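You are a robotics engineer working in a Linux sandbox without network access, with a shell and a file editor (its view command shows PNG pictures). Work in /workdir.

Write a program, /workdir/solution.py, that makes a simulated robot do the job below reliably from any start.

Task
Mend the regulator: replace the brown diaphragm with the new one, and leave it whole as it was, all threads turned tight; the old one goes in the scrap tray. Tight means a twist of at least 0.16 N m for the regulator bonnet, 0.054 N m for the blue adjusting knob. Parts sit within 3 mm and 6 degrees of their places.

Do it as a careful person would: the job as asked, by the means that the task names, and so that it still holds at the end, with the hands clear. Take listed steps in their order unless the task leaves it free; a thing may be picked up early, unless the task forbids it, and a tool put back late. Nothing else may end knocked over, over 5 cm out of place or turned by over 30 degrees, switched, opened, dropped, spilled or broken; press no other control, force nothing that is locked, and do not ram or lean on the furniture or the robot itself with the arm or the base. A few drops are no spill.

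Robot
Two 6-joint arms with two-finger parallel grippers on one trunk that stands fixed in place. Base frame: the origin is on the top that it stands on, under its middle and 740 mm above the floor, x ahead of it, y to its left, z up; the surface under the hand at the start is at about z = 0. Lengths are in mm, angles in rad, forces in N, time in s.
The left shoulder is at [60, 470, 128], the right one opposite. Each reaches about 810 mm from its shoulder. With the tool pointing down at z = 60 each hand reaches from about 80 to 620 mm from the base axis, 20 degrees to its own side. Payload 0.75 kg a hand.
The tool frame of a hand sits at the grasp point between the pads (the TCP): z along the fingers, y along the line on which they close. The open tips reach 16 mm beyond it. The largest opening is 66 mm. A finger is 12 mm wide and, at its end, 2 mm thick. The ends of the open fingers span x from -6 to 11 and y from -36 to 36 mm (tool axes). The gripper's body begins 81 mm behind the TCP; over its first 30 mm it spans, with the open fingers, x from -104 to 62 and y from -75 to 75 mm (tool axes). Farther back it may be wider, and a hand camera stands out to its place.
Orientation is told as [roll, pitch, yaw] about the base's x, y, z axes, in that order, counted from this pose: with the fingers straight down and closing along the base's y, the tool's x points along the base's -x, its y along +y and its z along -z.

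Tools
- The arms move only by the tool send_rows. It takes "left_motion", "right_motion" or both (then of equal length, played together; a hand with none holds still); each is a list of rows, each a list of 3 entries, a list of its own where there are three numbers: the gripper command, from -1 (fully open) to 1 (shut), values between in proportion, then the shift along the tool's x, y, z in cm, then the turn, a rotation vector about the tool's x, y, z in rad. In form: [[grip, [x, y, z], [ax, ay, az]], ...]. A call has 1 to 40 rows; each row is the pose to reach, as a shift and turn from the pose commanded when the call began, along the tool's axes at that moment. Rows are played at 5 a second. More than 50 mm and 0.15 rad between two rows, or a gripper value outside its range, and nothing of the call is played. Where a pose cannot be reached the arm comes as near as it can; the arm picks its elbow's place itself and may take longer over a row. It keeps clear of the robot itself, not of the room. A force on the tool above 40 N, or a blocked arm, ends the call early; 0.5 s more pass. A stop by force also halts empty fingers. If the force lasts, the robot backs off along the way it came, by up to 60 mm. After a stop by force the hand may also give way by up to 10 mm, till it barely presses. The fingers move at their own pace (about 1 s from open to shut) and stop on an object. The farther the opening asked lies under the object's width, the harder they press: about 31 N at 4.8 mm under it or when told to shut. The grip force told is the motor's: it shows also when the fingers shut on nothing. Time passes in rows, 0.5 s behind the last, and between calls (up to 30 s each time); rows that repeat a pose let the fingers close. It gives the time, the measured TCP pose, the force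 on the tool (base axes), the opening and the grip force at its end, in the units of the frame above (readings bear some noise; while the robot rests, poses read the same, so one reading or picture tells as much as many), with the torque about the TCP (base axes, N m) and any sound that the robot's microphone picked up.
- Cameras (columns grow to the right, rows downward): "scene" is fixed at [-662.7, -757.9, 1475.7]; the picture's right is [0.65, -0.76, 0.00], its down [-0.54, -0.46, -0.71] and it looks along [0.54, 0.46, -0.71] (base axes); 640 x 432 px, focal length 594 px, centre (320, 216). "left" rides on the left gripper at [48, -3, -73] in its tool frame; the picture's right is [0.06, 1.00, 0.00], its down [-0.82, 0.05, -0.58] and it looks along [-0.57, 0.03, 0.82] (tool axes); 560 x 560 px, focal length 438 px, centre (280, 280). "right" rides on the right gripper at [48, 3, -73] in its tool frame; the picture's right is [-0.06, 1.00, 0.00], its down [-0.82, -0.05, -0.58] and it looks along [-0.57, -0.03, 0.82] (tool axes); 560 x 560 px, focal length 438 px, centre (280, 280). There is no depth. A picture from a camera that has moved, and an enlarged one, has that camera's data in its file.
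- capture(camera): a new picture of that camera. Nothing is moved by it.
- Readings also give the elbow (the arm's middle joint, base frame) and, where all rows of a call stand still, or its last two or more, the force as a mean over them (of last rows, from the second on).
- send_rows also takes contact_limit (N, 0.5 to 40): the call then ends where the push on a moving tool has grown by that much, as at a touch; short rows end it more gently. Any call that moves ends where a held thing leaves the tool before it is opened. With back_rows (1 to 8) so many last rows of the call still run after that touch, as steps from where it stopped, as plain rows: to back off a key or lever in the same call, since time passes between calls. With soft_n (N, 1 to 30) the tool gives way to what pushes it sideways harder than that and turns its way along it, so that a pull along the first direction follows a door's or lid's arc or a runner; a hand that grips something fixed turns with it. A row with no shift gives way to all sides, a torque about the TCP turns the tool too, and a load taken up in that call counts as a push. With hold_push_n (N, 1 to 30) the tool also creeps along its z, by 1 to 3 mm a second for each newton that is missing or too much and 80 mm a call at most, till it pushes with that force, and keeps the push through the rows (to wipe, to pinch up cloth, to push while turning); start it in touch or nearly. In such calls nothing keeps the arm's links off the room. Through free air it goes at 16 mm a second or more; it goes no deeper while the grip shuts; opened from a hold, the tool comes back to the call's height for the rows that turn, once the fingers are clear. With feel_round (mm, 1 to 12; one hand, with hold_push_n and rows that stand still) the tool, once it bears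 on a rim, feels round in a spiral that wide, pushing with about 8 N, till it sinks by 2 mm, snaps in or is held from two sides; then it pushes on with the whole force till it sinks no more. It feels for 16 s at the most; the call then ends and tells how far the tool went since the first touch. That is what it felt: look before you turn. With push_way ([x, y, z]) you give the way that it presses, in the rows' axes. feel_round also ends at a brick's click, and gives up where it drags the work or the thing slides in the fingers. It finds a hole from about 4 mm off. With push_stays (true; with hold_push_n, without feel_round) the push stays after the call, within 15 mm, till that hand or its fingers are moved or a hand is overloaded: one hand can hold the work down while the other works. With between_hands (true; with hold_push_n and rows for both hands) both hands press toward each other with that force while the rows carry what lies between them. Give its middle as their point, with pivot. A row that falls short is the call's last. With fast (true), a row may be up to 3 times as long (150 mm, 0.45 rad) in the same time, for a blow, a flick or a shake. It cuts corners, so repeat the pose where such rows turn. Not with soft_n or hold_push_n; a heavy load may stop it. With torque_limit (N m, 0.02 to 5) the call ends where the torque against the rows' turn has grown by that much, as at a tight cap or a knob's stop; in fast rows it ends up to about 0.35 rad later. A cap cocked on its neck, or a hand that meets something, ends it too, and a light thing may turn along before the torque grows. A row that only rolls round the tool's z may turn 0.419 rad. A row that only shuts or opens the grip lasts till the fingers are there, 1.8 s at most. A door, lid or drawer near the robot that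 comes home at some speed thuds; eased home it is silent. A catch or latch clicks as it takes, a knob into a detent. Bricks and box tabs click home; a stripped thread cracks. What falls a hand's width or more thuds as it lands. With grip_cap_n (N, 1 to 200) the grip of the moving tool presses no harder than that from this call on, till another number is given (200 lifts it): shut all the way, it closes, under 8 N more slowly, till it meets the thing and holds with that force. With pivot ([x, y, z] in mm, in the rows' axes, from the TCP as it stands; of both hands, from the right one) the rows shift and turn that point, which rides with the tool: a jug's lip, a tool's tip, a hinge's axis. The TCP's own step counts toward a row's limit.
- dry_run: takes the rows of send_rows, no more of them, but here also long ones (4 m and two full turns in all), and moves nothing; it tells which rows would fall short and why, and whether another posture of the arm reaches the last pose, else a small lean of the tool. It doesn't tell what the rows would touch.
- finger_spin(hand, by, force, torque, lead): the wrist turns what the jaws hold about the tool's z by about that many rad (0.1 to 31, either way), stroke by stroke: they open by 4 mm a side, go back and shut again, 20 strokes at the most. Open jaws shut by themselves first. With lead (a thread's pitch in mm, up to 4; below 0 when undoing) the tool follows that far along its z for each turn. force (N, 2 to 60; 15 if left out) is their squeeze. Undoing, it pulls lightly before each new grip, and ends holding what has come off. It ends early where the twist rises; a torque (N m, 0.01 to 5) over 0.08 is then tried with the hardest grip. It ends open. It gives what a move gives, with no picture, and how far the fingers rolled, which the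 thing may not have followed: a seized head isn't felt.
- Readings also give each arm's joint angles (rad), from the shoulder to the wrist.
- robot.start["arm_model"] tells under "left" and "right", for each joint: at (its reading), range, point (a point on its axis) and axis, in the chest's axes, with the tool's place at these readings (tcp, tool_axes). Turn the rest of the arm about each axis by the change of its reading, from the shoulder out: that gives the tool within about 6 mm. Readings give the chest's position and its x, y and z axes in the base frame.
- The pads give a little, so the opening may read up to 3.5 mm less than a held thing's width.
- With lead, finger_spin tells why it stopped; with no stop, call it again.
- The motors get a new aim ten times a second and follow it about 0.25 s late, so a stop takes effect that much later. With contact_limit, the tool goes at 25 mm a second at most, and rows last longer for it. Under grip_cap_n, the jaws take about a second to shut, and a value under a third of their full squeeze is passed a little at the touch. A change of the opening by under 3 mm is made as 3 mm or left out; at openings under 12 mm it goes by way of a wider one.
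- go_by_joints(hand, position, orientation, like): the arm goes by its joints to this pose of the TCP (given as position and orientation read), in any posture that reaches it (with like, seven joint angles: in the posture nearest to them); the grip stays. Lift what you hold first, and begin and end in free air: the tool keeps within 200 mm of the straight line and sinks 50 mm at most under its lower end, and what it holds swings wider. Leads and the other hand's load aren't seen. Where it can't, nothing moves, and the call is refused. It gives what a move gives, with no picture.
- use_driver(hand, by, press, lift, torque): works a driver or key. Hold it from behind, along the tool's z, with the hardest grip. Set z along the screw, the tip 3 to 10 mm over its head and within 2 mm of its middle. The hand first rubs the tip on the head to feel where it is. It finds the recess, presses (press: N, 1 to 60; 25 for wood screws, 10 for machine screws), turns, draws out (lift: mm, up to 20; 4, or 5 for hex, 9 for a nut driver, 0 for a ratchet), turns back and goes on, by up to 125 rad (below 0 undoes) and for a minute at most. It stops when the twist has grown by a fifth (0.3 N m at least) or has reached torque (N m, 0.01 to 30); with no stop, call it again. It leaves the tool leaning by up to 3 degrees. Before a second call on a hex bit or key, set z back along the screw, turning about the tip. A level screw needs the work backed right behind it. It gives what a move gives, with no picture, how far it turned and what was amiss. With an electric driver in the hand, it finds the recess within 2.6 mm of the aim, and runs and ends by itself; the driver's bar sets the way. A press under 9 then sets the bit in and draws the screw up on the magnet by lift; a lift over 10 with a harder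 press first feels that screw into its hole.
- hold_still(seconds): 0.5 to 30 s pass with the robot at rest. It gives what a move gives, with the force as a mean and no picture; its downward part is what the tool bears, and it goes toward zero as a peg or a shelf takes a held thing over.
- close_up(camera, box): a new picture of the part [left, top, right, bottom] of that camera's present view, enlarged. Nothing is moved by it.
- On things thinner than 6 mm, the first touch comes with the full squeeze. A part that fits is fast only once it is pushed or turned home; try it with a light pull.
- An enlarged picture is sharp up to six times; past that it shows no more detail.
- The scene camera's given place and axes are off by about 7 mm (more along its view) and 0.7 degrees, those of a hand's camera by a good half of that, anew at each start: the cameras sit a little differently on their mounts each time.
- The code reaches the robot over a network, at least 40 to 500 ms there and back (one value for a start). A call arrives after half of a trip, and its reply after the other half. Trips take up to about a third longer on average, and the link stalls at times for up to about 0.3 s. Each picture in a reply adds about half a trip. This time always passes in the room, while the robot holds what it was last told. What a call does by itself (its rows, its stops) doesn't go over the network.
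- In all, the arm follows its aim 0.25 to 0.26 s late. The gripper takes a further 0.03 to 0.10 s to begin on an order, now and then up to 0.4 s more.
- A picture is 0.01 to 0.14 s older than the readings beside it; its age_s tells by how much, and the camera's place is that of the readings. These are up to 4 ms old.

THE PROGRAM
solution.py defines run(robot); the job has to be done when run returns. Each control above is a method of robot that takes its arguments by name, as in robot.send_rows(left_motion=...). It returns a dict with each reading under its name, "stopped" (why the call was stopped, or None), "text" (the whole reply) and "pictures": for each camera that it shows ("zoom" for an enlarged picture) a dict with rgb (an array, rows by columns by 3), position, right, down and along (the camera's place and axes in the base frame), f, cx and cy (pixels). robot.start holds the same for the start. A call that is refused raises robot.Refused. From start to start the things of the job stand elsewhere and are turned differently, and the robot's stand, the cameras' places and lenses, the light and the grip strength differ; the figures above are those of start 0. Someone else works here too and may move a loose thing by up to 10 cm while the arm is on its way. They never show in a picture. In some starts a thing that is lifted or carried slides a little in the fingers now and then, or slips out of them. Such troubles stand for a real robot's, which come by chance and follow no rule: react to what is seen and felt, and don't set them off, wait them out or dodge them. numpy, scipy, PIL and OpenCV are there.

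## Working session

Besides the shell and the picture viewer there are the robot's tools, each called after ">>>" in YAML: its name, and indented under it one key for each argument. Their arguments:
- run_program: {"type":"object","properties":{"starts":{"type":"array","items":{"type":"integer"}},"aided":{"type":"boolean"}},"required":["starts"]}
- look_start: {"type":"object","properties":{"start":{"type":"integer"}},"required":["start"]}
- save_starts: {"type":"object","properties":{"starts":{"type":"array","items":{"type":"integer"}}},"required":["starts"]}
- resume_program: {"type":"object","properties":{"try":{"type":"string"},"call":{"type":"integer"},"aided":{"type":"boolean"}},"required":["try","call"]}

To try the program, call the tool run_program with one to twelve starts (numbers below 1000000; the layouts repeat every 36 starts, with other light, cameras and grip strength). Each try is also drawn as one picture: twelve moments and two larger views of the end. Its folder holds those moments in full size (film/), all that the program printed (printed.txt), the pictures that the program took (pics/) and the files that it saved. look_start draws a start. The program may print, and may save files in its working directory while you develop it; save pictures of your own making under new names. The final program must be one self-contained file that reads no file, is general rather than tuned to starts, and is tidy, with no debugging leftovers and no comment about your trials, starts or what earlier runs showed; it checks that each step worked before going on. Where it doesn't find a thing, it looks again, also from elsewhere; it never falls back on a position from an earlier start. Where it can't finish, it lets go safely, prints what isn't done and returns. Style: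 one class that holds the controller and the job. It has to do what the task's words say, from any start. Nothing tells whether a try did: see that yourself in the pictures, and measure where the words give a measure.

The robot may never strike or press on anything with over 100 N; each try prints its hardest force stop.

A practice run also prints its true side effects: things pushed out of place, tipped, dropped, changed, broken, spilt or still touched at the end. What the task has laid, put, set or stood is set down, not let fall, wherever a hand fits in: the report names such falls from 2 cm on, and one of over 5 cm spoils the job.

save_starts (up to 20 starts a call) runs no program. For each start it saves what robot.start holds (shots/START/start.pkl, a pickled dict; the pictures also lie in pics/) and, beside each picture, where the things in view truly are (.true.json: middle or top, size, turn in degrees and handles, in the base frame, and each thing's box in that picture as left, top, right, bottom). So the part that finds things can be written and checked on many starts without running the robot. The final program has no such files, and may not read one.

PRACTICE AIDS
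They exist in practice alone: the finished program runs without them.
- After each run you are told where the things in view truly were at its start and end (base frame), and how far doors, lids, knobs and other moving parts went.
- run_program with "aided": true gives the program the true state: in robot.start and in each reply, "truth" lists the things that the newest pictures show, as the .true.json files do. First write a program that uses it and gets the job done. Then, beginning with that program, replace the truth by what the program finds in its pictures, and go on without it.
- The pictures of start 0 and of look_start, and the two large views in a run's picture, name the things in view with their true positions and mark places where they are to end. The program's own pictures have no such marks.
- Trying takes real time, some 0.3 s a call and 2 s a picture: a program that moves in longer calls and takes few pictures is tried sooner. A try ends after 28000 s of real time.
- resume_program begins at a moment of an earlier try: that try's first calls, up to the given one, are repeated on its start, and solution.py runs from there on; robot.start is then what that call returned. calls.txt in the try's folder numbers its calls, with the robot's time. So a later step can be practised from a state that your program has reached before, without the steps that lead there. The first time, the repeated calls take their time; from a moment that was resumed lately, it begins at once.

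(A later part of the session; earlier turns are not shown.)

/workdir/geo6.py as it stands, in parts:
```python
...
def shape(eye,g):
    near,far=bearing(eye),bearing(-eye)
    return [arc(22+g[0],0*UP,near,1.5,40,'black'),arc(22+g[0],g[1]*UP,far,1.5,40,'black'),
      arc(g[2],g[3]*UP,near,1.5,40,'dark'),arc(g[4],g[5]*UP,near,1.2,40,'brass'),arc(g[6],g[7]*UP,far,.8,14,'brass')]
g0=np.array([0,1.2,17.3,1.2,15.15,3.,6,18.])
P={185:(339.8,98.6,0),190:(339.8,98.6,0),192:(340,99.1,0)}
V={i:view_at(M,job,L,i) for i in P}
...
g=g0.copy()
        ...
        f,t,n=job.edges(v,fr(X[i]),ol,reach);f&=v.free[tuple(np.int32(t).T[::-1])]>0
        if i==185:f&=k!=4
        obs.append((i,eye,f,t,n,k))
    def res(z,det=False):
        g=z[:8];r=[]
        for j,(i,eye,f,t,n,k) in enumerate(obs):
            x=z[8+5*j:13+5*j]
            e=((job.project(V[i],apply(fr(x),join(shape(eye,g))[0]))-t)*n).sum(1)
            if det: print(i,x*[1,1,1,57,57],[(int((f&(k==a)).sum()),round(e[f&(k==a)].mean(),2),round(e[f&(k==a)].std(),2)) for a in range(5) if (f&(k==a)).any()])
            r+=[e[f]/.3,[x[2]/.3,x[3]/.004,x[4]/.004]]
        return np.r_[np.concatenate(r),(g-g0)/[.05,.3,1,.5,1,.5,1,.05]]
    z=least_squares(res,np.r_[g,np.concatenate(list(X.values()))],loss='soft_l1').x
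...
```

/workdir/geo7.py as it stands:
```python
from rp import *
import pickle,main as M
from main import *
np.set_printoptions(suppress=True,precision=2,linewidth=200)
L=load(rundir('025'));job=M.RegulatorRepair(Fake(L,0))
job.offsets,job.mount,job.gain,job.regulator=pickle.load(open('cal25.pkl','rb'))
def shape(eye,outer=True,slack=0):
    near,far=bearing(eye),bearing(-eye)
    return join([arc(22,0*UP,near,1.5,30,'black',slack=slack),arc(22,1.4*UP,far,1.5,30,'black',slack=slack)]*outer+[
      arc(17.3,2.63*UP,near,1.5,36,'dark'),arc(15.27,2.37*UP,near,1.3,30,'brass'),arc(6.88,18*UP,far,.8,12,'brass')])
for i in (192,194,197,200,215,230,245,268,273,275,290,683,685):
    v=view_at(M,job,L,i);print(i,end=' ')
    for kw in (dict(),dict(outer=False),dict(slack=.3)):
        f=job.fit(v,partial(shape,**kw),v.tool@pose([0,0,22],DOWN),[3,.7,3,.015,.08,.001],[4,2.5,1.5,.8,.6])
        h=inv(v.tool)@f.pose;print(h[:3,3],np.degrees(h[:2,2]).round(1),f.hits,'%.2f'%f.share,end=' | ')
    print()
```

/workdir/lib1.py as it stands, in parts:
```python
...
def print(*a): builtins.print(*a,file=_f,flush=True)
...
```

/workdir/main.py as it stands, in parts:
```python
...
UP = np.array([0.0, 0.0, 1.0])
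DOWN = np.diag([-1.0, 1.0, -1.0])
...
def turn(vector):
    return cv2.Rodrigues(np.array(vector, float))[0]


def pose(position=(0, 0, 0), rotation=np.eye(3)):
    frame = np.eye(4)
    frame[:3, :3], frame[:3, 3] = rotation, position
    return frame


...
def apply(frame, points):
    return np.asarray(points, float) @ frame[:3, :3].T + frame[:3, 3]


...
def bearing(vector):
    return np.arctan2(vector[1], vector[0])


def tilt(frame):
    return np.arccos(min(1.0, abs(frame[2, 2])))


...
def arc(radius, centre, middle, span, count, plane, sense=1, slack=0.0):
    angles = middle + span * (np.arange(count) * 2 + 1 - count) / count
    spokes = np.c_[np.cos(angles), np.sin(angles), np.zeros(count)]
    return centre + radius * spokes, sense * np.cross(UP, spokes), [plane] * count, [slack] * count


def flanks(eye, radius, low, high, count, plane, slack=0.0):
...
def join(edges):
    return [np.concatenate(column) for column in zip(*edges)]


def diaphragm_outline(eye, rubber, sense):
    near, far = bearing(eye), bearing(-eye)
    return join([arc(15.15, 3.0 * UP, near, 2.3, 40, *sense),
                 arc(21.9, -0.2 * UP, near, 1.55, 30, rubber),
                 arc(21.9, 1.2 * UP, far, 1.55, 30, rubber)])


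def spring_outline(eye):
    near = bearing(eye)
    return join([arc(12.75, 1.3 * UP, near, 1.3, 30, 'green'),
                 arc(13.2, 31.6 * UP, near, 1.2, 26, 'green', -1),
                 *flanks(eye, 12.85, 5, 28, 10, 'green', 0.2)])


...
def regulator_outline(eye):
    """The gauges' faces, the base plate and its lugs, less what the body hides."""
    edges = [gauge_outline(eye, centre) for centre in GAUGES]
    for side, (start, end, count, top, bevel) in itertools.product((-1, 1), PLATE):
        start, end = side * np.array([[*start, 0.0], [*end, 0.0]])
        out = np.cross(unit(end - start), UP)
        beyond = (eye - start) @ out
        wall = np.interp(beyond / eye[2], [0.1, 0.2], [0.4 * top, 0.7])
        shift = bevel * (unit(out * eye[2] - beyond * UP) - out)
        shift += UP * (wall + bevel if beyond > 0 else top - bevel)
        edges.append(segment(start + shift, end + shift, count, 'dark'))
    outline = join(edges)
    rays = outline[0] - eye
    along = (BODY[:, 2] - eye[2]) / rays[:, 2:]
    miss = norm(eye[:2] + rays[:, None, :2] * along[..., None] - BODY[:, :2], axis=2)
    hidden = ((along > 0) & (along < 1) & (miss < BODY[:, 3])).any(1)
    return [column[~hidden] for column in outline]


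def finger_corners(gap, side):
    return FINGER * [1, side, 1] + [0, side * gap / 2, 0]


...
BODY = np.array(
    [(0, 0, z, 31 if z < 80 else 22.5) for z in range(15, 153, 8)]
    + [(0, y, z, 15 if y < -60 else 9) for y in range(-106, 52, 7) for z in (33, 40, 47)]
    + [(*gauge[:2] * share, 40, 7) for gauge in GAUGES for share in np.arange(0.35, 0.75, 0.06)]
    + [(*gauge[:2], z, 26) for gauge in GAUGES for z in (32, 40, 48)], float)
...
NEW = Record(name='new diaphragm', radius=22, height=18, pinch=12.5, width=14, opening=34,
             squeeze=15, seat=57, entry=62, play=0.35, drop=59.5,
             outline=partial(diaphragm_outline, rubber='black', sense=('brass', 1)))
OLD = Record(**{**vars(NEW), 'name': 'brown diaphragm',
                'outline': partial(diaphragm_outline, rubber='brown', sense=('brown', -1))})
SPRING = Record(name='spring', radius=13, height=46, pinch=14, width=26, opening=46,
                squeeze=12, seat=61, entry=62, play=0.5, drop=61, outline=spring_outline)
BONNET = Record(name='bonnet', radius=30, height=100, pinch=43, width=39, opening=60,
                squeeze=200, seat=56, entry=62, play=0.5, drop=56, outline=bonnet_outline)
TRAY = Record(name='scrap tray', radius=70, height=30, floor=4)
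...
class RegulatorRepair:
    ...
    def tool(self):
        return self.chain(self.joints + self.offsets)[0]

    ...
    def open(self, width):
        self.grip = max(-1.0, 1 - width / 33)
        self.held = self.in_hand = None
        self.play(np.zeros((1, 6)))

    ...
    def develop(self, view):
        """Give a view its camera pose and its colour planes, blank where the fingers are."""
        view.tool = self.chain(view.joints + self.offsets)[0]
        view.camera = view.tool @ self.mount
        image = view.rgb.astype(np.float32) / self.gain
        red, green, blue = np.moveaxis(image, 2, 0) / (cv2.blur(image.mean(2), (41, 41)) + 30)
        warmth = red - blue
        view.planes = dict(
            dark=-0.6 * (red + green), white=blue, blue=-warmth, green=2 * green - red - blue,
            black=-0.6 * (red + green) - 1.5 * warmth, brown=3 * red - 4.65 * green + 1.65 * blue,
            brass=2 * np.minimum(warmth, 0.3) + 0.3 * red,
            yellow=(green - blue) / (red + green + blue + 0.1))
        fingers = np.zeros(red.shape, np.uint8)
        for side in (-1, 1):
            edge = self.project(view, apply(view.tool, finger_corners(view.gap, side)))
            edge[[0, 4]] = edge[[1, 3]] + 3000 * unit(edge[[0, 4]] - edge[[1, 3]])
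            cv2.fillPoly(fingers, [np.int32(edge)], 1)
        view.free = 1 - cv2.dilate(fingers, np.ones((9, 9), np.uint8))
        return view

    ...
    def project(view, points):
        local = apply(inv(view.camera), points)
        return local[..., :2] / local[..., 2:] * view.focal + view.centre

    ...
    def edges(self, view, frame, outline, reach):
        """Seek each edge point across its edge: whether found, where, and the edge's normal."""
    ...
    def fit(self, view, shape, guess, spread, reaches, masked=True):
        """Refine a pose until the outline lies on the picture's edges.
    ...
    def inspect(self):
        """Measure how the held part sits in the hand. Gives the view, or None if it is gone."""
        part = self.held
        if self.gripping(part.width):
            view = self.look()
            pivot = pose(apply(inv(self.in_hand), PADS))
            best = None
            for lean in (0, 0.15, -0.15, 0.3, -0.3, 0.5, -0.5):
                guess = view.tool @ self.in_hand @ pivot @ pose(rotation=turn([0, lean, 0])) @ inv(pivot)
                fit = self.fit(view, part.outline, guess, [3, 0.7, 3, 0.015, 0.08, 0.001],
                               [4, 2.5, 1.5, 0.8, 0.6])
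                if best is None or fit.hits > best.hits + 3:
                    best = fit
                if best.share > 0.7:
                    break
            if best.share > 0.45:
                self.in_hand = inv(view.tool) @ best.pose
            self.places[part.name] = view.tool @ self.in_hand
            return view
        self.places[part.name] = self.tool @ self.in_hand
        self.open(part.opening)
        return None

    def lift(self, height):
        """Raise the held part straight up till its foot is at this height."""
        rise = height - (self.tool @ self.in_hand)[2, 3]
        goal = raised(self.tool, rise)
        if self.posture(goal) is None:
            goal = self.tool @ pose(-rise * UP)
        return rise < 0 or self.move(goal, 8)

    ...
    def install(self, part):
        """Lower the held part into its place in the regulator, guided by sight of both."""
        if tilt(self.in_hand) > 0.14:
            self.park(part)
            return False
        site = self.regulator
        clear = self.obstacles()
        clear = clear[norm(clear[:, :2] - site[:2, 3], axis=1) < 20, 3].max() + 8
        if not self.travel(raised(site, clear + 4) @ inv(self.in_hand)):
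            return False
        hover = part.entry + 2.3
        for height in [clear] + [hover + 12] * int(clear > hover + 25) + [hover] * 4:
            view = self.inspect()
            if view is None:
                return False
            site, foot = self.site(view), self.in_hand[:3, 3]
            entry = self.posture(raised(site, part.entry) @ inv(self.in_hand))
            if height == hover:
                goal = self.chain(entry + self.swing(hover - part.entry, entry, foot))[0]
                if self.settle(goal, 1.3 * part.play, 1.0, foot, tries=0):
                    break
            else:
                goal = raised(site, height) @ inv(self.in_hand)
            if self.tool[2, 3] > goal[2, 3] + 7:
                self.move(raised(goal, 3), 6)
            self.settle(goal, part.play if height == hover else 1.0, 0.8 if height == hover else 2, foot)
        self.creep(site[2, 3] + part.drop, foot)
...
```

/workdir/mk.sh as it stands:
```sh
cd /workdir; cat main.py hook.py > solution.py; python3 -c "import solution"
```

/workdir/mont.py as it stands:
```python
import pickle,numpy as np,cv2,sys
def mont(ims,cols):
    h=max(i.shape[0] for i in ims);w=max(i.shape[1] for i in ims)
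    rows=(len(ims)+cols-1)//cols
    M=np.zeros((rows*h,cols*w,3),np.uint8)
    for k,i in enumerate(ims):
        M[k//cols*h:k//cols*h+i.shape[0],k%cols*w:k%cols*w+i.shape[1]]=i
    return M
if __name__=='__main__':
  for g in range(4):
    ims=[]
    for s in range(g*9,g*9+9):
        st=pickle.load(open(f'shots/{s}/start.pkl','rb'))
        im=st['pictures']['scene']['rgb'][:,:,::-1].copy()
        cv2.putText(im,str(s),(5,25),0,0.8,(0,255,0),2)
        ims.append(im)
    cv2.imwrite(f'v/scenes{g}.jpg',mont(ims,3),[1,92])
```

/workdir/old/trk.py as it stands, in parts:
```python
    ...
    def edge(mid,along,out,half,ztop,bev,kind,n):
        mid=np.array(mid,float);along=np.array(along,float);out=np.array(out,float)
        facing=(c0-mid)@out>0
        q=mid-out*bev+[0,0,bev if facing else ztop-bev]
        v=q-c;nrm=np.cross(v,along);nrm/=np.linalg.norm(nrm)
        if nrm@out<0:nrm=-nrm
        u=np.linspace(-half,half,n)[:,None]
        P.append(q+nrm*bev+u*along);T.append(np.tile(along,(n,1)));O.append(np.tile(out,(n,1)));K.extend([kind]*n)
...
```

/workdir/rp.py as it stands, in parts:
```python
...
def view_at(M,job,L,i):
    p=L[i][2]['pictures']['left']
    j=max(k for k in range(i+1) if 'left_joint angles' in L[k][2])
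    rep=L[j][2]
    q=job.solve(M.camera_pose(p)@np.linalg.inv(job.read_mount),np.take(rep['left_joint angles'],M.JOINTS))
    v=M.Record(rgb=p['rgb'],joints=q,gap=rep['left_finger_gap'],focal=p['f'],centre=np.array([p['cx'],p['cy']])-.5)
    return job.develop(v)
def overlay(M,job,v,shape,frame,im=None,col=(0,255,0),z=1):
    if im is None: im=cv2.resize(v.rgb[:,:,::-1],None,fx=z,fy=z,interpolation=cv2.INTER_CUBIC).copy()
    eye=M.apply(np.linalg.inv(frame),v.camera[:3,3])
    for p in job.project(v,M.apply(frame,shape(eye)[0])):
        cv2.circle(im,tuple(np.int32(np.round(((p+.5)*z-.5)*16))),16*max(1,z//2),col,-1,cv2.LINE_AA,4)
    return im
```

View /workdir/v/a.jpg

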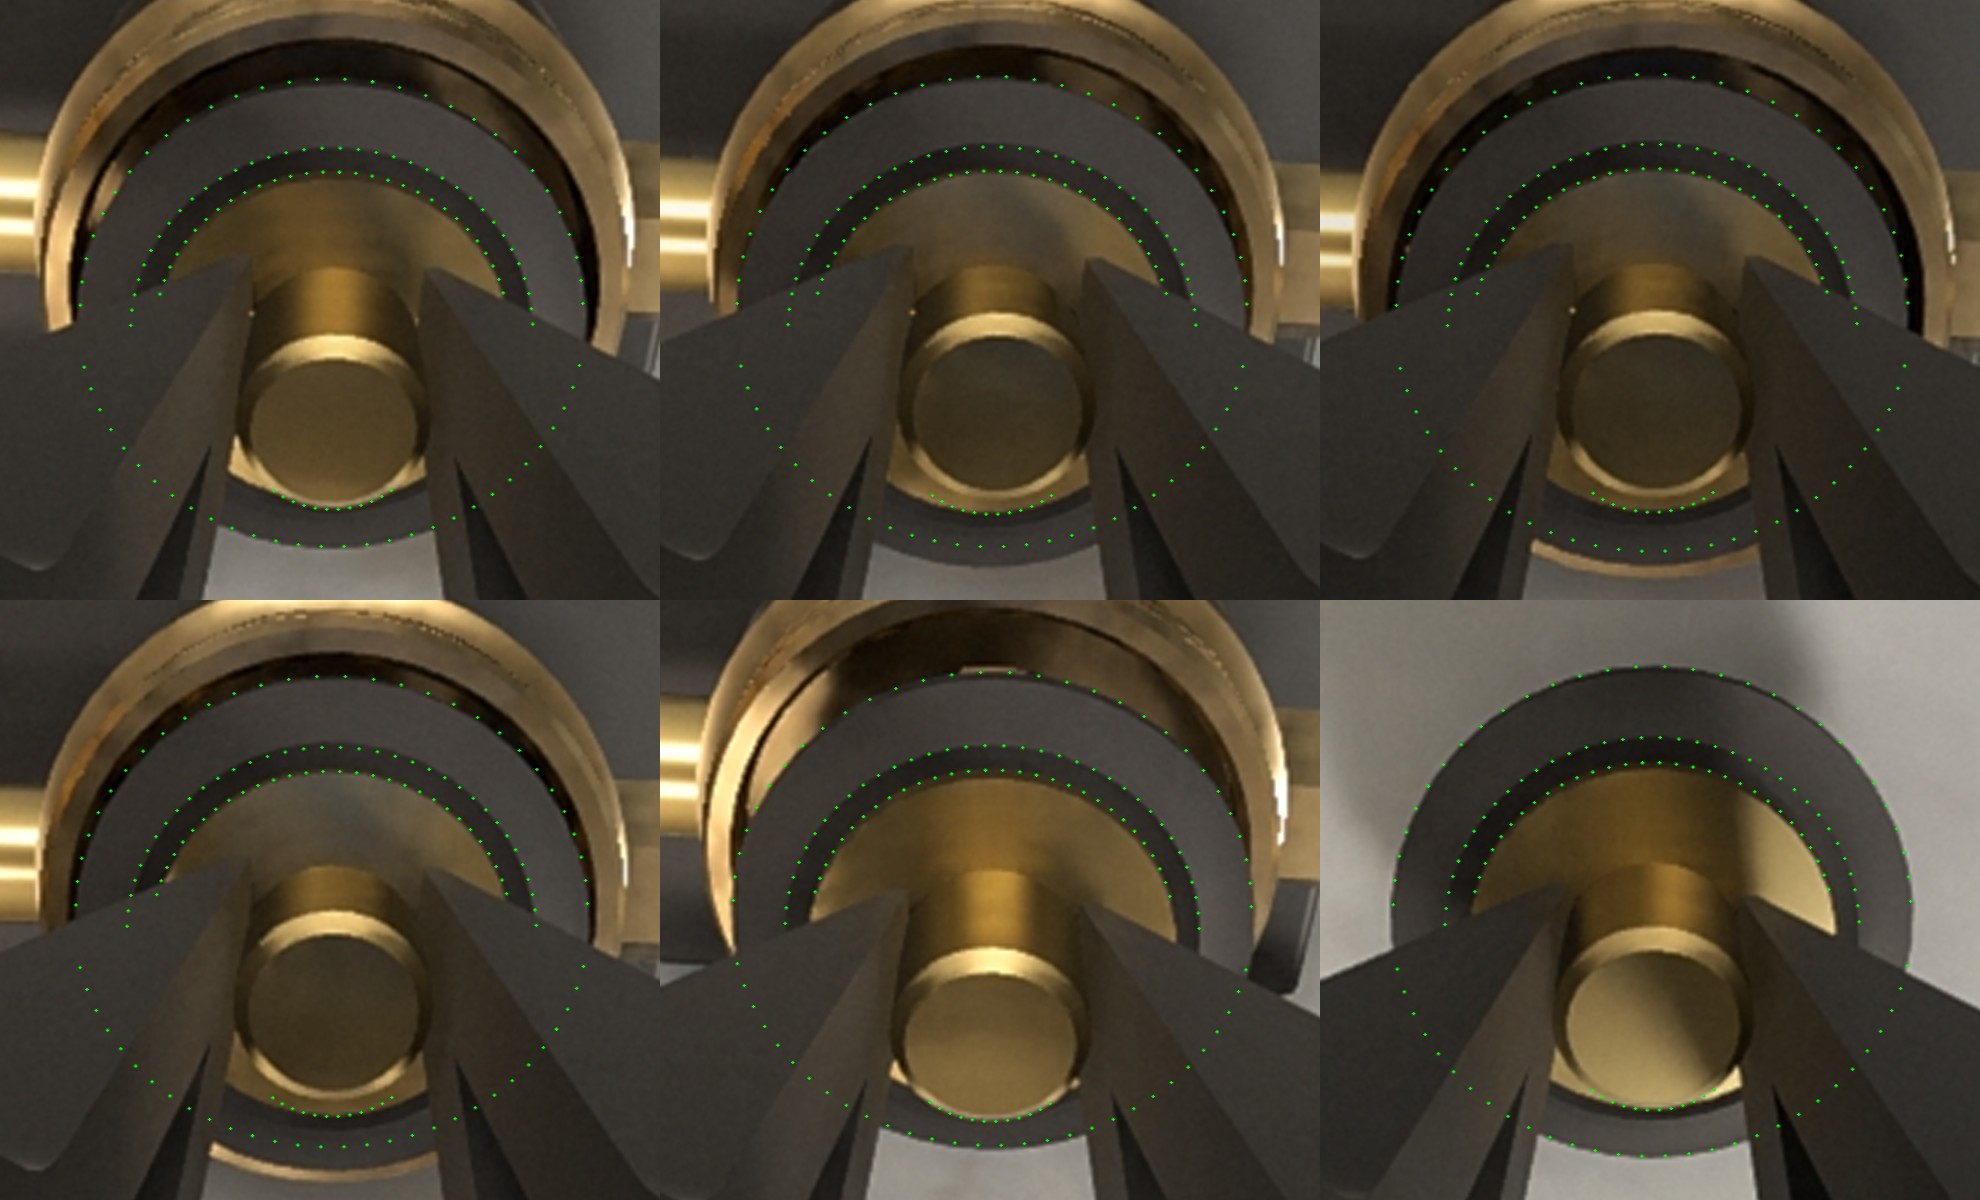

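```bash
cd /workdir && python3 - <<'E'
s=open('main.py').read()
a=s.index("def diaphragm_outline");b=s.index("def spring_outline")
s=s[:a]+'''def unless_over(edge, eye, discs):
    """An edge less the points whose lines of sight pass through level discs (x, y, z, radius)."""
    rays = edge[0] - eye
    along = (discs[:, 2] - eye[2]) / rays[:, 2:]
    miss = norm(eye[:2] + rays[:, None, :2] * along[..., None] - discs[:, :2], axis=2)
    return along, miss < discs[:, 3]


def diaphragm_outline(eye, rubber, metal):
    near, far = bearing(eye), bearing(-eye)
    return join([arc(22, 0 * UP, near, 1.55, 26, rubber, slack=0.25),
                 arc(22, 1.4 * UP, far, 1.55, 30, rubber),
                 arc(17.3, 2.63 * UP, near, 1.4, 24, 'dark'),
                 arc(15.27, 2.37 * UP, near, 1.3, 24, metal),
                 arc(7, 16.9 * UP, near, 0.7, 10, 'dark', -1, slack=0.15),
                 clear_of(arc(15.15, 3.3 * UP, far, 1.7, 36, metal), eye, [(0, 0, 17, 7.3)]),
                 clear_of(arc(6.88, 18 * UP, far, 0.8, 12, metal), eye, [(0, 0, 3.3, 15.5)], 2)])


'''+s[b:]
a=s.index("def unless_over");b=s.index("def diaphragm_outline")
s=s[:a]+'''def clear_of(edge, eye, discs, depth=1):
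    """An edge less the points seen through level discs (x, y, z, radius), out to a depth."""
    rays, discs = edge[0] - eye, np.array(discs, float)
    along = (discs[:, 2] - eye[2]) / rays[:, 2:]
    miss = norm(eye[:2] + rays[:, None, :2] * along[..., None] - discs[:, :2], axis=2)
    covered = ((along > 0) & (along < depth) & (miss < discs[:, 3])).any(1)
    return [np.array(column)[~covered] for column in edge]


'''+s[b:]
a=s.index("    outline = join(edges)\n    rays");b=s.index("def finger_corners")
s=s[:a]+"    return clear_of(join(edges), eye, BODY)\n\n\n"+s[b:]
s=s.replace("rubber='black', sense=('brass', 1)","rubber='black', metal='brass'").replace("rubber='brown', sense=('brown', -1)","rubber='brown', metal='pale'")
s=s.replace("""        warmth = red - blue
""","""        warmth, rust = red - blue, 3 * red - 4.65 * green + 1.65 * blue
""").replace("brown=3 * red - 4.65 * green + 1.65 * blue,","brown=rust, pale=-rust,")
open('main.py','w').write(s)
E
cat > geo8.py <<'E'
exec(open('geo7.py').read().split('def shape')[0])
from mont import mont
o=[]
for i in (192,194,197,215,245,275,290,366,411,683,163,165,168,170):
    v=view_at(M,job,L,i);part=OLD if i<180 else NEW
    print(i,end=' ');best=None
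    for lean in (0,.15,-.15,.3,-.3):
        pv=pose([0,0,12.5])
        f=job.fit(v,part.outline,v.tool@pose([0,0,22.5],DOWN)@pv@pose(rotation=turn([0,lean,0]))@inv(pv),[3,.7,3,.015,.15,.001],[4,2.5,1.5,.8,.6])
        h=inv(v.tool)@f.pose;print(h[::2,3].round(1),np.degrees(h[0,2]).round(1),f.hits,'%.2f'%f.share,end=' | ')
        if best is None or f.share>best.share:best=f
    print()
    if i in(192,275,366,411,163,168):
      im=overlay(M,job,v,part.outline,best.pose,z=3);x,y=map(int,job.project(v,best.pose[:3,3])*3)
      o.append(im[max(0,y-330):y+270,x-330:x+330])
cv2.imwrite('v/a.jpg',mont(o,3),[1,90])
E
python3 geo8.py
```

```text
192 [-1.4 22.8] 0.8 97 0.95 | [-1.4 22.8] 0.8 97 0.95 | [-1.4 22.1] 3.2 92 0.92 | [-1.3 23.5] -1.9 86 0.84 | [-1.4 21.9] 3.6 92 0.92 | 
194 [-1.4 22.8] 0.9 98 0.96 | [-1.4 22.8] 0.9 98 0.96 | [-1.4 22.1] 3.2 93 0.92 | [-1.3 23.4] -1.8 84 0.83 | [-1.4 22. ] 3.6 92 0.92 | 
197 [-1.3 22.7] 0.7 86 0.84 | [-1.3 22.6] 0.7 85 0.83 | [-1.4 21.8] 3.6 83 0.84 | [-0.6 24.2] -8.2 85 0.82 | [-1.3 21.7] 4.0 84 0.84 | 
215 [-1.3 22.7] 0.5 79 0.77 | [-1.3 22.7] 0.5 80 0.78 | [-1.3 21.7] 3.8 78 0.78 | [ 0.9 23.7] -14.8 65 0.62 | [-1.3 21.5] 4.4 77 0.79 | 
245 [-1.6 22.3] 2.8 76 0.76 | [-0.8 24.8] -9.0 72 0.70 | [-1.9 22.2] 5.9 77 0.79 | [-0.8 24.7] -9.1 74 0.72 | [-1.9 22.2] 6.0 76 0.78 | 
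275 [-2.7 21. ] 12.3 72 0.75 | [ 0.4 21.6] -12.1 60 0.59 | [-2.7 21. ] 12.4 70 0.74 | [ 0.5 21.5] -12.2 56 0.56 | [-2.7 21. ] 12.4 71 0.76 | 
290 [-2.7 21.1] 12.5 67 0.69 | [ 1.4 20.4] -13.3 48 0.47 | [-2.7 21.1] 12.5 65 0.68 | [ 1.6 20.1] -13.6 49 0.48 | [-2.7 21.1] 12.5 65 0.68 | 
366 [-1.8 20.9] 12.7 70 0.71 | [ 1.8 20.7] -13.2 52 0.50 | [-1.8 20.9] 12.8 70 0.71 | [ 2.  20.5] -13.2 53 0.51 | [-1.8 20.9] 12.8 70 0.71 | 
411 [ 2.4 21.1] -1.0 91 0.88 | [ 2.4 21. ] -1.0 91 0.88 | [ 2.3 20.1] 2.3 91 0.87 | [ 2.5 21.6] -3.4 82 0.78 | [ 2.3 20. ] 2.4 91 0.87 | 
683 [ 1.7 20.9] 6.0 92 0.89 | [ 1.7 20.9] 5.9 92 0.89 | [ 1.7 20.9] 6.0 92 0.89 | [ 2.3 23.3] -5.7 88 0.84 | [ 1.6 20.9] 6.0 92 0.89 | 
163 [ 0.1 22.3] 4.0 64 0.63 | [ 0.5 24.8] -5.2 65 0.62 | [ 0.6 19.7] 6.3 69 0.68 | [ 0.6 24.8] -5.2 65 0.62 | [ 0.6 19.7] 6.3 69 0.68 | 
165 [ 0.2 23.3] 1.4 82 0.78 | [ 0.2 23.2] 1.3 81 0.78 | [ 0.1 23.4] 1.7 82 0.78 | [ 0.2 23.2] 1.2 82 0.79 | [ 0.1 23.4] 1.9 80 0.76 | 
168 [ 0.5 21.9] -1.9 80 0.77 | [ 0.5 21.8] -1.9 80 0.77 | [ 0.2 23.1] 0.9 71 0.68 | [ 0.5 21.8] -2.0 80 0.77 | [ 0.6 19.6] 7.2 74 0.73 | 
170 [ 0.4 21.9] -2.1 82 0.79 | [ 0.4 21.9] -2.1 82 0.79 | [ 0.7 19.3] 6.9 71 0.71 | [ 0.5 21.9] -2.2 82 0.79 | [ 0.6 18.8] 7.6 82 0.82 | 
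```

View /workdir/v/a.jpg

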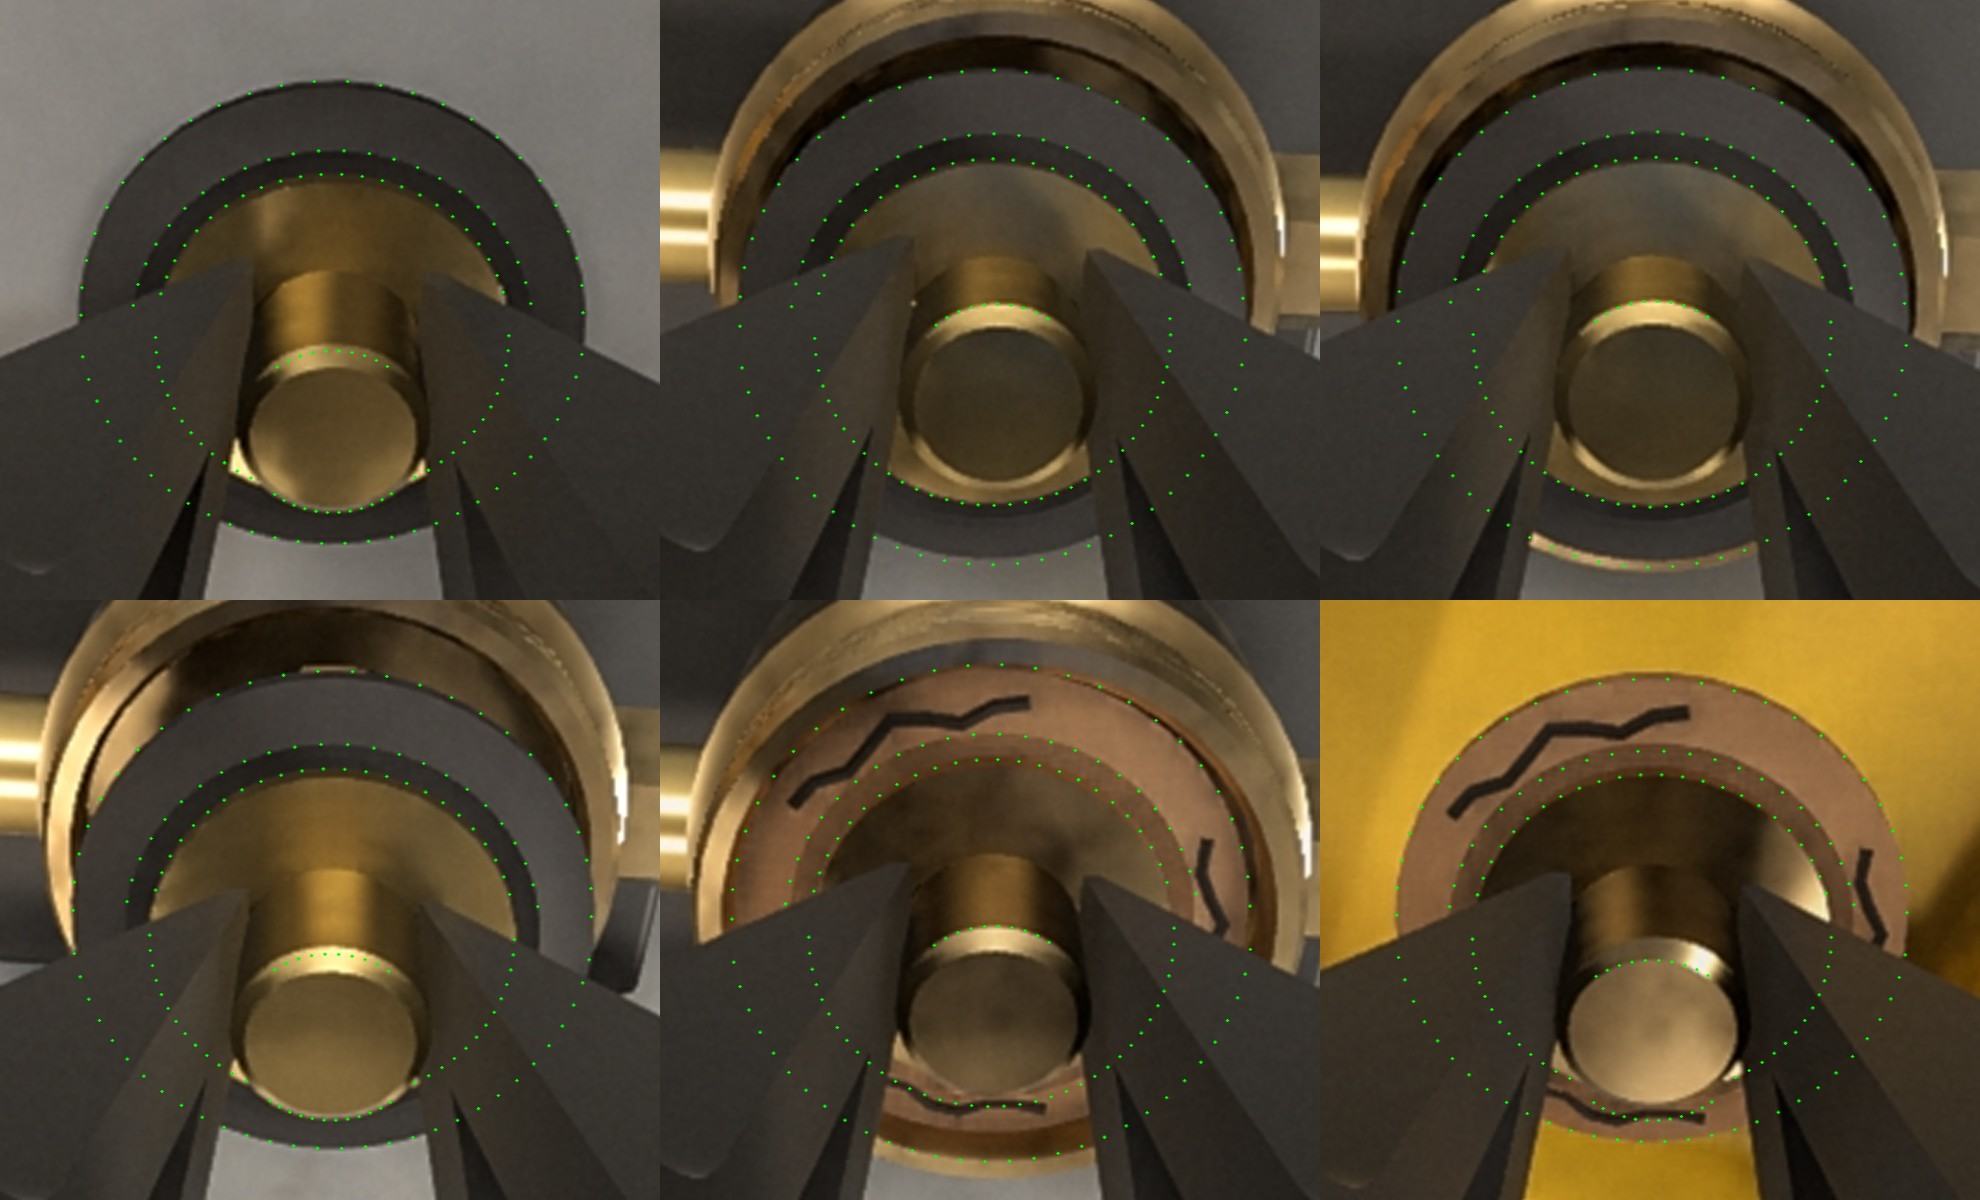

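```bash
cd /workdir && python3 - <<'E'
s=open('geo6.py').read()
s=s.replace("arc(g[6],g[7]*UP,far,.8,14,'brass')]","arc(g[6],g[7]*UP,far,.8,14,'brass'),arc(7,g[8]*UP,near,.7,14,'dark',-1),arc(g[9],g[10]*UP,far,1.7,60,'brass')]")
s=s.replace("g0=np.array([0,1.2,17.3,1.2,15.15,3.,6,18.])","g0=np.array([0,1.42,17.3,2.63,15.27,2.37,6.88,18.,16.2,15.15,3.3])")
s=s.replace("if i==185:f&=k!=4","""def over(z,r):
            ry=ol[0]-eye;return norm(eye[:2]+ry[:,:2]*((z-eye[2])/ry[:,2:]),axis=1)<r
        f&=~((k==4)&over(3.3,15.6))&~((k==6)&over(17,7.6))
        if i==275:f&=k!=0""")
s=s.replace("z[:8]","z[:11]").replace("8+5*j:13+5*j","11+5*j:16+5*j").replace("range(5)","range(7)").replace("[.05,.3,1,.5,1,.5,1,.05]","[.05,.3,1,.5,1,.5,1,.05,1,.5,1]")
s=s.replace("round(e[f&(k==a)].mean(),2),round(e[f&(k==a)].std(),2)","float(round(e[f&(k==a)].mean(),2)),float(round(e[f&(k==a)].std(),2))")
s=s.replace("192:(340,99.1,0)}","192:(340,99.1,0),692:(274.2,446.7,0)}")
open('geo6.py','w').write(s)
E
python3 geo6.py
```

```text
[-0.04  1.32 17.25  2.54 15.19  2.16  6.74 17.97 15.34 15.4   3.71]
185 [339.85  98.54   0.12  -0.29  -0.23] [(40, -0.0, 0.15), (36, 0.06, 0.09), (39, -0.01, 0.15), (40, 0.0, 0.32), (14, 0.33, 0.31), (60, -0.06, 0.25)]
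190 [339.7   98.7    0.29  -0.22  -0.16] [(35, 0.06, 0.15), (26, -0.03, 0.1), (33, -0.05, 0.1), (40, -0.04, 0.21), (14, -0.07, 0.35), (14, -0.06, 0.37), (44, 0.04, 0.16)]
192 [339.9   99.23   0.44  -0.02  -0.09] [(40, 0.02, 0.21), (11, -0.06, 0.08), (35, 0.03, 0.12), (39, -0.1, 0.21), (14, -0.0, 0.26), (14, -0.2, 0.29), (2, -0.03, 0.03)]
692 [274.32 446.88  -0.97   0.46  -0.62] [(40, -0.15, 0.22), (34, 0.02, 0.11), (17, 0.05, 0.22), (40, 0.12, 0.3), (14, 0.25, 0.16), (59, 0.05, 0.11)]
```

```bash
cd /workdir && python3 - <<'E'
s=open('main.py').read()
for a,b in (("arc(22, 1.4 * UP","arc(22, 1.3 * UP"),("arc(17.3, 2.63 * UP","arc(17.25, 2.55 * UP"),("arc(15.27, 2.37 * UP","arc(15.2, 2.2 * UP"),("arc(7, 16.9 * UP","arc(7, 15.35 * UP"),("arc(15.15, 3.3 * UP","arc(15.4, 3.7 * UP"),("arc(6.88, 18 * UP","arc(6.75, 18 * UP"),("[(0, 0, 17, 7.3)]","[(0, 0, 17, 7.4)]"),("[(0, 0, 3.3, 15.5)]","[(0, 0, 3.7, 15.6)]")):
    assert a in s,a; s=s.replace(a,b)
open('main.py','w').write(s)
E
python3 geo8.py
```

```text
192 [-1.2 22.4] 0.5 104 1.00 | [-1.2 22.3] 0.5 104 1.00 | [-1.2 22.4] 0.5 104 1.00 | [-1.2 22.6] -0.1 94 0.92 | [-1.2 22.4] 0.6 104 1.00 | 
194 [-1.2 22.3] 0.6 104 1.00 | [-1.2 22.3] 0.6 104 1.00 | [-1.2 22.4] 0.6 104 1.00 | [-1.2 22.3] 0.6 104 1.00 | [-1.2 22.4] 0.6 104 1.00 | 
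197 [-1.1 22.2] 0.5 97 0.93 | [-1.1 22.2] 0.5 97 0.93 | [-1.1 22.2] 0.5 97 0.93 | [-0.8 23.5] -5.1 81 0.78 | [-1.1 22.2] 0.5 97 0.93 | 
215 [-1.1 22.3] 0.3 94 0.90 | [-1.1 22.3] 0.3 94 0.90 | [-1.1 22.3] 0.3 93 0.89 | [ 0.2 24. ] -12.2 70 0.67 | [-1.1 22.3] 0.4 93 0.89 | 
245 [-1.5 22. ] 2.7 85 0.87 | [-0.7 24.5] -9.1 71 0.69 | [-1.5 22.1] 2.7 84 0.86 | [-0.7 24.5] -9.2 71 0.69 | [-1.5 22.1] 2.8 85 0.87 | 
275 [-2.5 21.1] 10.3 85 0.88 | [ 0.4 21.5] -12.1 59 0.58 | [-2.5 21.2] 10.3 84 0.87 | [ 0.5 21.3] -12.3 57 0.57 | [-2.5 21.2] 10.3 83 0.86 | 
290 [-2.5 21.3] 10.5 76 0.78 | [ 1.3 20.4] -12.9 51 0.50 | [-2.6 21.3] 10.5 76 0.78 | [ 1.6 19.8] -13.6 49 0.48 | [-2.6 21.3] 10.5 76 0.78 | 
366 [-1.6 21.1] 10.8 82 0.83 | [ 1.8 20.6] -13.1 53 0.51 | [-1.6 21.2] 10.8 82 0.83 | [ 1.9 20.5] -13.2 51 0.49 | [-1.6 21.2] 10.8 82 0.83 | 
411 [ 2.6 20.6] -1.4 98 0.94 | [ 2.6 20.6] -1.4 98 0.94 | [ 2.6 20.6] -1.3 98 0.94 | [ 2.6 20.6] -1.4 98 0.93 | [-5.2 22.4] 19.3 25 0.28 | 
683 [ 1.9 20.8] 3.7 98 0.96 | [ 1.9 20.8] 3.7 98 0.96 | [ 1.9 20.8] 3.7 98 0.96 | [ 2.4 23. ] -5.8 87 0.83 | [ 1.9 20.8] 3.7 98 0.96 | 
163 [ 0.4 23.2] -0.3 76 0.73 | [ 0.7 24.5] -5.1 70 0.67 | [ 0.8 19. ] 4.9 84 0.83 | [ 0.7 24.5] -5.1 70 0.67 | [ 0.7 19.1] 5.0 81 0.80 | 
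165 [ 0.4 22.7] 0.7 81 0.78 | [ 0.4 22.7] 0.7 80 0.77 | [ 0.4 22.7] 0.7 81 0.78 | [ 0.4 22.7] 0.6 80 0.77 | [ 0.4 22.7] 0.7 82 0.79 | 
168 [ 0.4 22.8] 0.6 82 0.77 | [ 0.7 21.6] -1.6 73 0.70 | [ 0.3 22.9] 0.8 82 0.79 | [ 0.7 21.3] -2.5 78 0.74 | [ 0.3 22.9] 0.8 82 0.79 | 
170 [ 0.5 21.7] -2.2 75 0.71 | [ 0.6 21.6] -2.4 77 0.73 | [ 0.4 22.8] 0.5 78 0.75 | [ 0.6 21.5] -2.5 76 0.72 | [ 0.4 19.6] 5.2 74 0.73 | 
```

```bash
cd /workdir && cat > geo9.py <<'E'
exec(open('geo7.py').read().split('def shape')[0])
from mont import mont
o=[]
for i,part,P in ((128,SPRING,(304.8,275.7,61)),(132,SPRING,(304.8,275.7,61)),(142,SPRING,(305,277,79)),(154,SPRING,(228.5,379.8,0)),(107,BONNET,(302.7,275.7,62)),(109,BONNET,(302.8,278.8,114.3)),(116,BONNET,(171,249.8,2.5)),(124,BONNET,(171.6,251.1,0))):
    v=view_at(M,job,L,i)
    f=job.fit(v,part.outline,pose(P),[3,3,3,.08,.08,.001],[4,2.5,1.5,.8,.6])
    print(i,f.pose[:3,3],np.degrees(f.pose[:2,2]),f.hits,f.share)
    z=2 if part is SPRING else 1
    im=overlay(M,job,v,part.outline,f.pose,z=z,col=(0,0,255));x,y=map(int,job.project(v,apply(f.pose,20*UP))*z)
    o.append(im[max(0,y-230):max(0,y-230)+500,x-250:x+250] if z==2 else cv2.resize(im,(500,500)))
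cv2.imwrite('v/a.jpg',mont(o,4),[1,90])
E
python3 geo9.py
```

```text
128 [304.93 275.93  61.63] [-1.11  0.72] 67 0.881578947368421
132 [304.83 275.64  62.38] [-1.4   0.85] 70 0.9210526315789473
142 [305.5  277.05  80.07] [-1.01  0.02] 45 1.0
154 [228.39 379.84   0.89] [-1.04  1.04] 63 0.8289473684210527
107 [304.08 275.1   63.03] [-0.56  1.47] 29 0.4027777777777778
109 [302.83 278.8  114.17] [0.13 0.8 ] 58 0.8055555555555556
116 [170.97 249.81   2.53] [-0.01 -0.21] 52 0.7123287671232876
124 [171.59 251.13   0.9 ] [ 0.05 -0.1 ] 66 0.75
```

View /workdir/v/a.jpg

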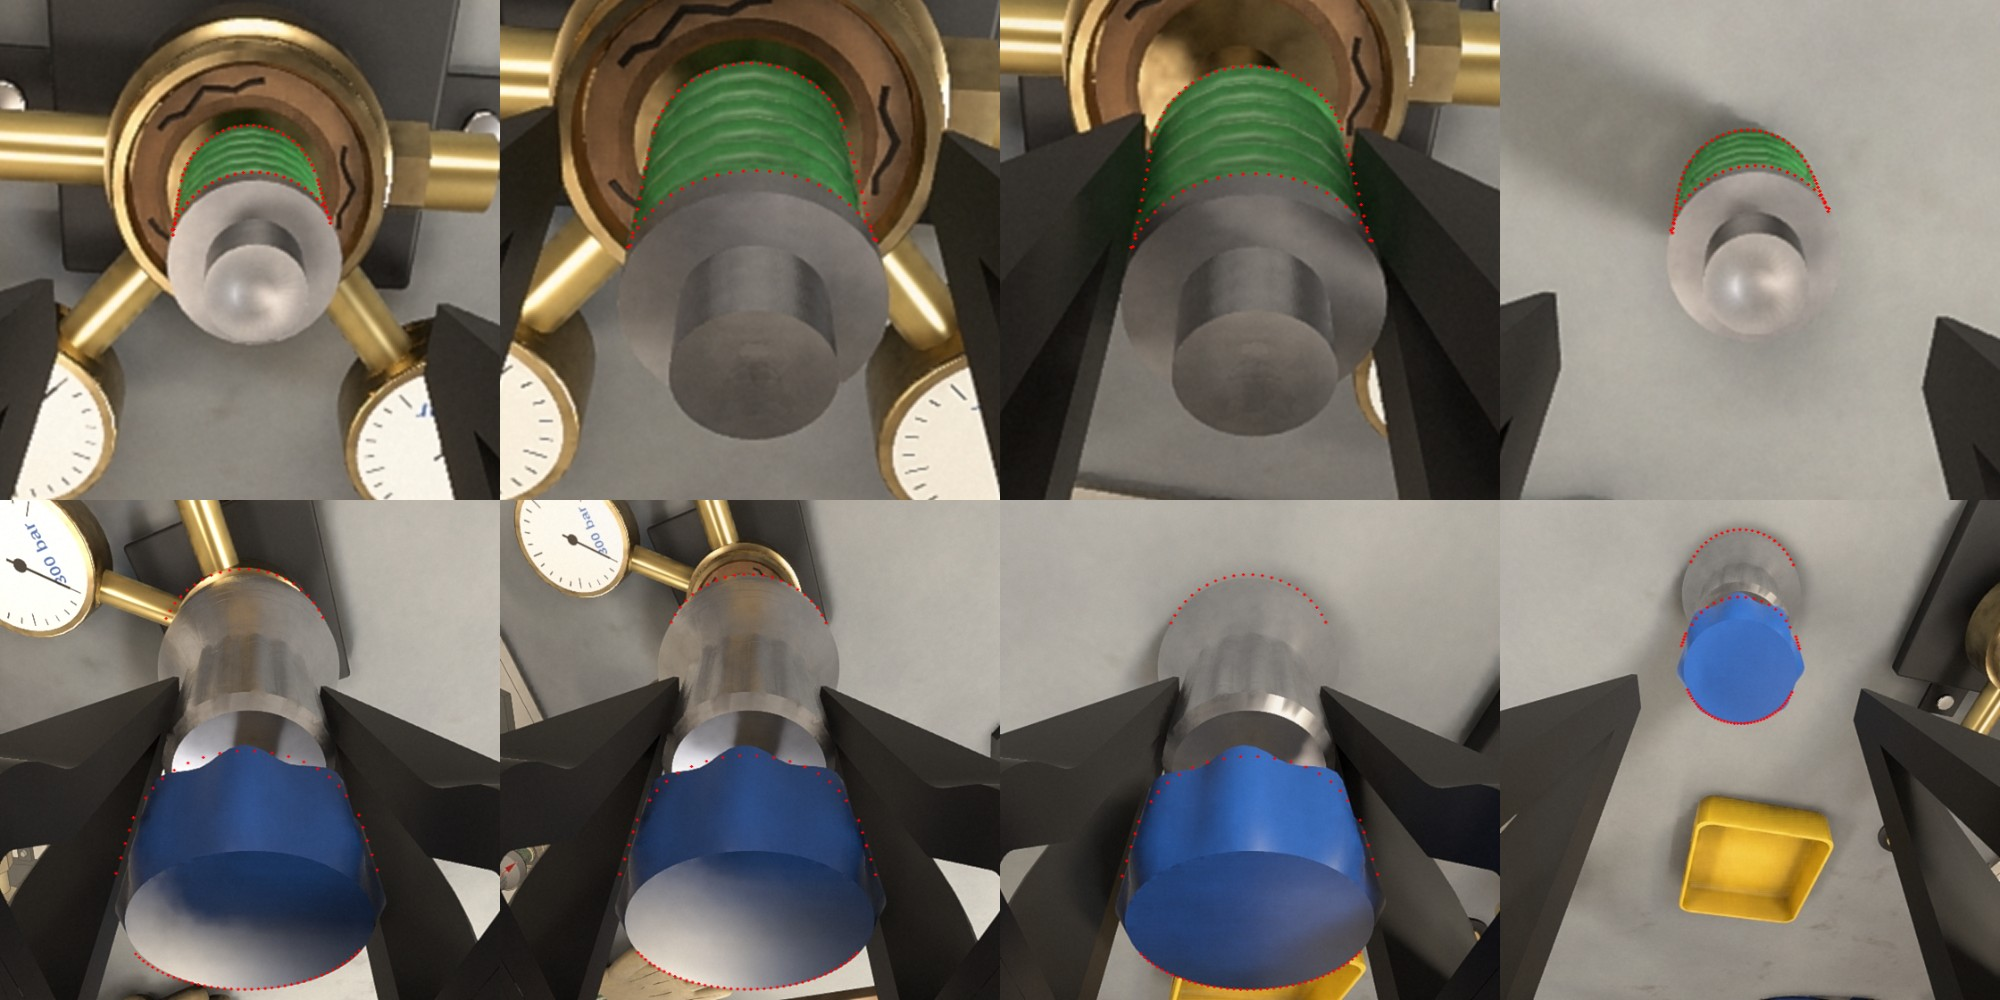

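```bash
cd /workdir && cat > geo10.py <<'E'
exec(open('geo7.py').read().split('def shape')[0])
from scipy.optimize import least_squares
def shape(eye,g):
    near=bearing(eye)
    return [arc(g[0],g[1]*UP,near,1.3,30,'green'),arc(g[2],g[3]*UP,near,1.2,26,'green',-1),join(flanks(eye,g[4],5,28,10,'green'))]
g0=np.array([12.75,1.3,13.2,31.6,12.85]);N=len(g0)
P={128:(304.8,275.7,61),132:(304.8,275.7,61),138:(304.8,275.7,61),140:(304.8,276.7,61),154:(228.5,379.8,-.5)}
V={i:view_at(M,job,L,i) for i in P}
X={i:np.r_[P[i],0,0.] for i in P}
fr=lambda x:pose(x[:3],turn([x[3],x[4],0]))
g=g0.copy()
for it,reach in enumerate((7,4,3,3)):
    obs=[]
    for i,v in V.items():
        eye=apply(inv(fr(X[i])),v.camera[:3,3]);sh=shape(eye,g);ol=join(sh);k=np.concatenate([[n]*len(s[0]) for n,s in enumerate(sh)])
        f,t,n=job.edges(v,fr(X[i]),ol,reach);f&=v.free[tuple(np.int32(t).T[::-1])]>0
        obs.append((i,eye,f,t,n,k))
    def res(z,det=False):
        g=z[:N];r=[]
        for j,(i,eye,f,t,n,k) in enumerate(obs):
            x=z[N+5*j:N+5+5*j]
            e=((job.project(V[i],apply(fr(x),join(shape(eye,g))[0]))-t)*n).sum(1)
            if det: print(i,x*[1,1,1,57,57],[(int((f&(k==a)).sum()),float(round(e[f&(k==a)].mean(),2)),float(round(e[f&(k==a)].std(),2))) for a in range(3) if (f&(k==a)).any()])
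            r+=[e[f]/1.,[(x[2]-P[i][2])/.3,x[3]/.004,x[4]/.004]]
        return np.r_[np.concatenate(r),(g-g0)/1]
    z=least_squares(res,np.r_[g,np.concatenate(list(X.values()))],loss='soft_l1').x
    g=z[:N]
    for j,i in enumerate(V):X[i]=z[N+5*j:N+5+5*j]
print(g);res(z,True)
E
python3 geo10.py
```

```text
[12.79  1.75 13.22 30.75 12.96]
128 [304.93 275.98  61.    -0.46  -0.27] [(30, 0.09, 0.19), (24, -0.03, 0.5), (15, -0.35, 0.68)]
132 [305.12 275.61  60.94  -0.74  -0.03] [(30, -0.06, 0.3), (24, 0.03, 0.49), (17, 0.22, 0.89)]
138 [304.84 275.66  60.96  -0.66  -0.01] [(30, -0.05, 0.33), (25, 0.07, 0.69), (18, 0.18, 1.12)]
140 [304.57 277.2   61.06  -0.26   0.11] [(27, -0.07, 0.25), (17, -0.03, 0.32), (1, 1.02, 0.0)]
154 [228.52 379.86  -0.48  -0.69  -0.3 ] [(30, 0.11, 0.16), (23, 0.04, 0.43), (12, -0.45, 0.56)]
```

```bash
cd /workdir && python3 - <<'E'
s=open('main.py').read()
for a,b in (("arc(12.75, 1.3 * UP","arc(12.8, 1.75 * UP"),("arc(13.2, 31.6 * UP","arc(13.2, 30.8 * UP"),("flanks(eye, 12.85, 5, 28, 10, 'green', 0.2)","flanks(eye, 12.95, 5, 28, 10, 'green', 0.25)"),
 ("squeeze=15,","squeeze=200,"),("squeeze=12,","squeeze=18,"),
 ("if tilt(self.in_hand) > 0.14:","if tilt(self.in_hand) > 0.09:"),("hover = part.entry + 2.3","hover = part.entry + 3.5"),
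 ("""            if view is None:
                return False
            site, foot""","""            if view is None:
                return False
            if tilt(self.in_hand) > 0.09:
                self.lift(clear)
                return False
            site, foot"""),
 ("[3, 0.7, 3, 0.015, 0.08, 0.001]","[3, 0.7, 3, 0.015, 0.12, 0.001]"),
 ("if best is None or fit.hits > best.hits + 3:","if best is None or fit.share > best.share + 0.05:"),("if best.share > 0.7:\n                    break","if best.share > 0.75:\n                    break"),
 ):
    assert a in s,a; s=s.replace(a,b)
open('main.py','w').write(s)
E
sh mk.sh
```

```text
(no output)
```

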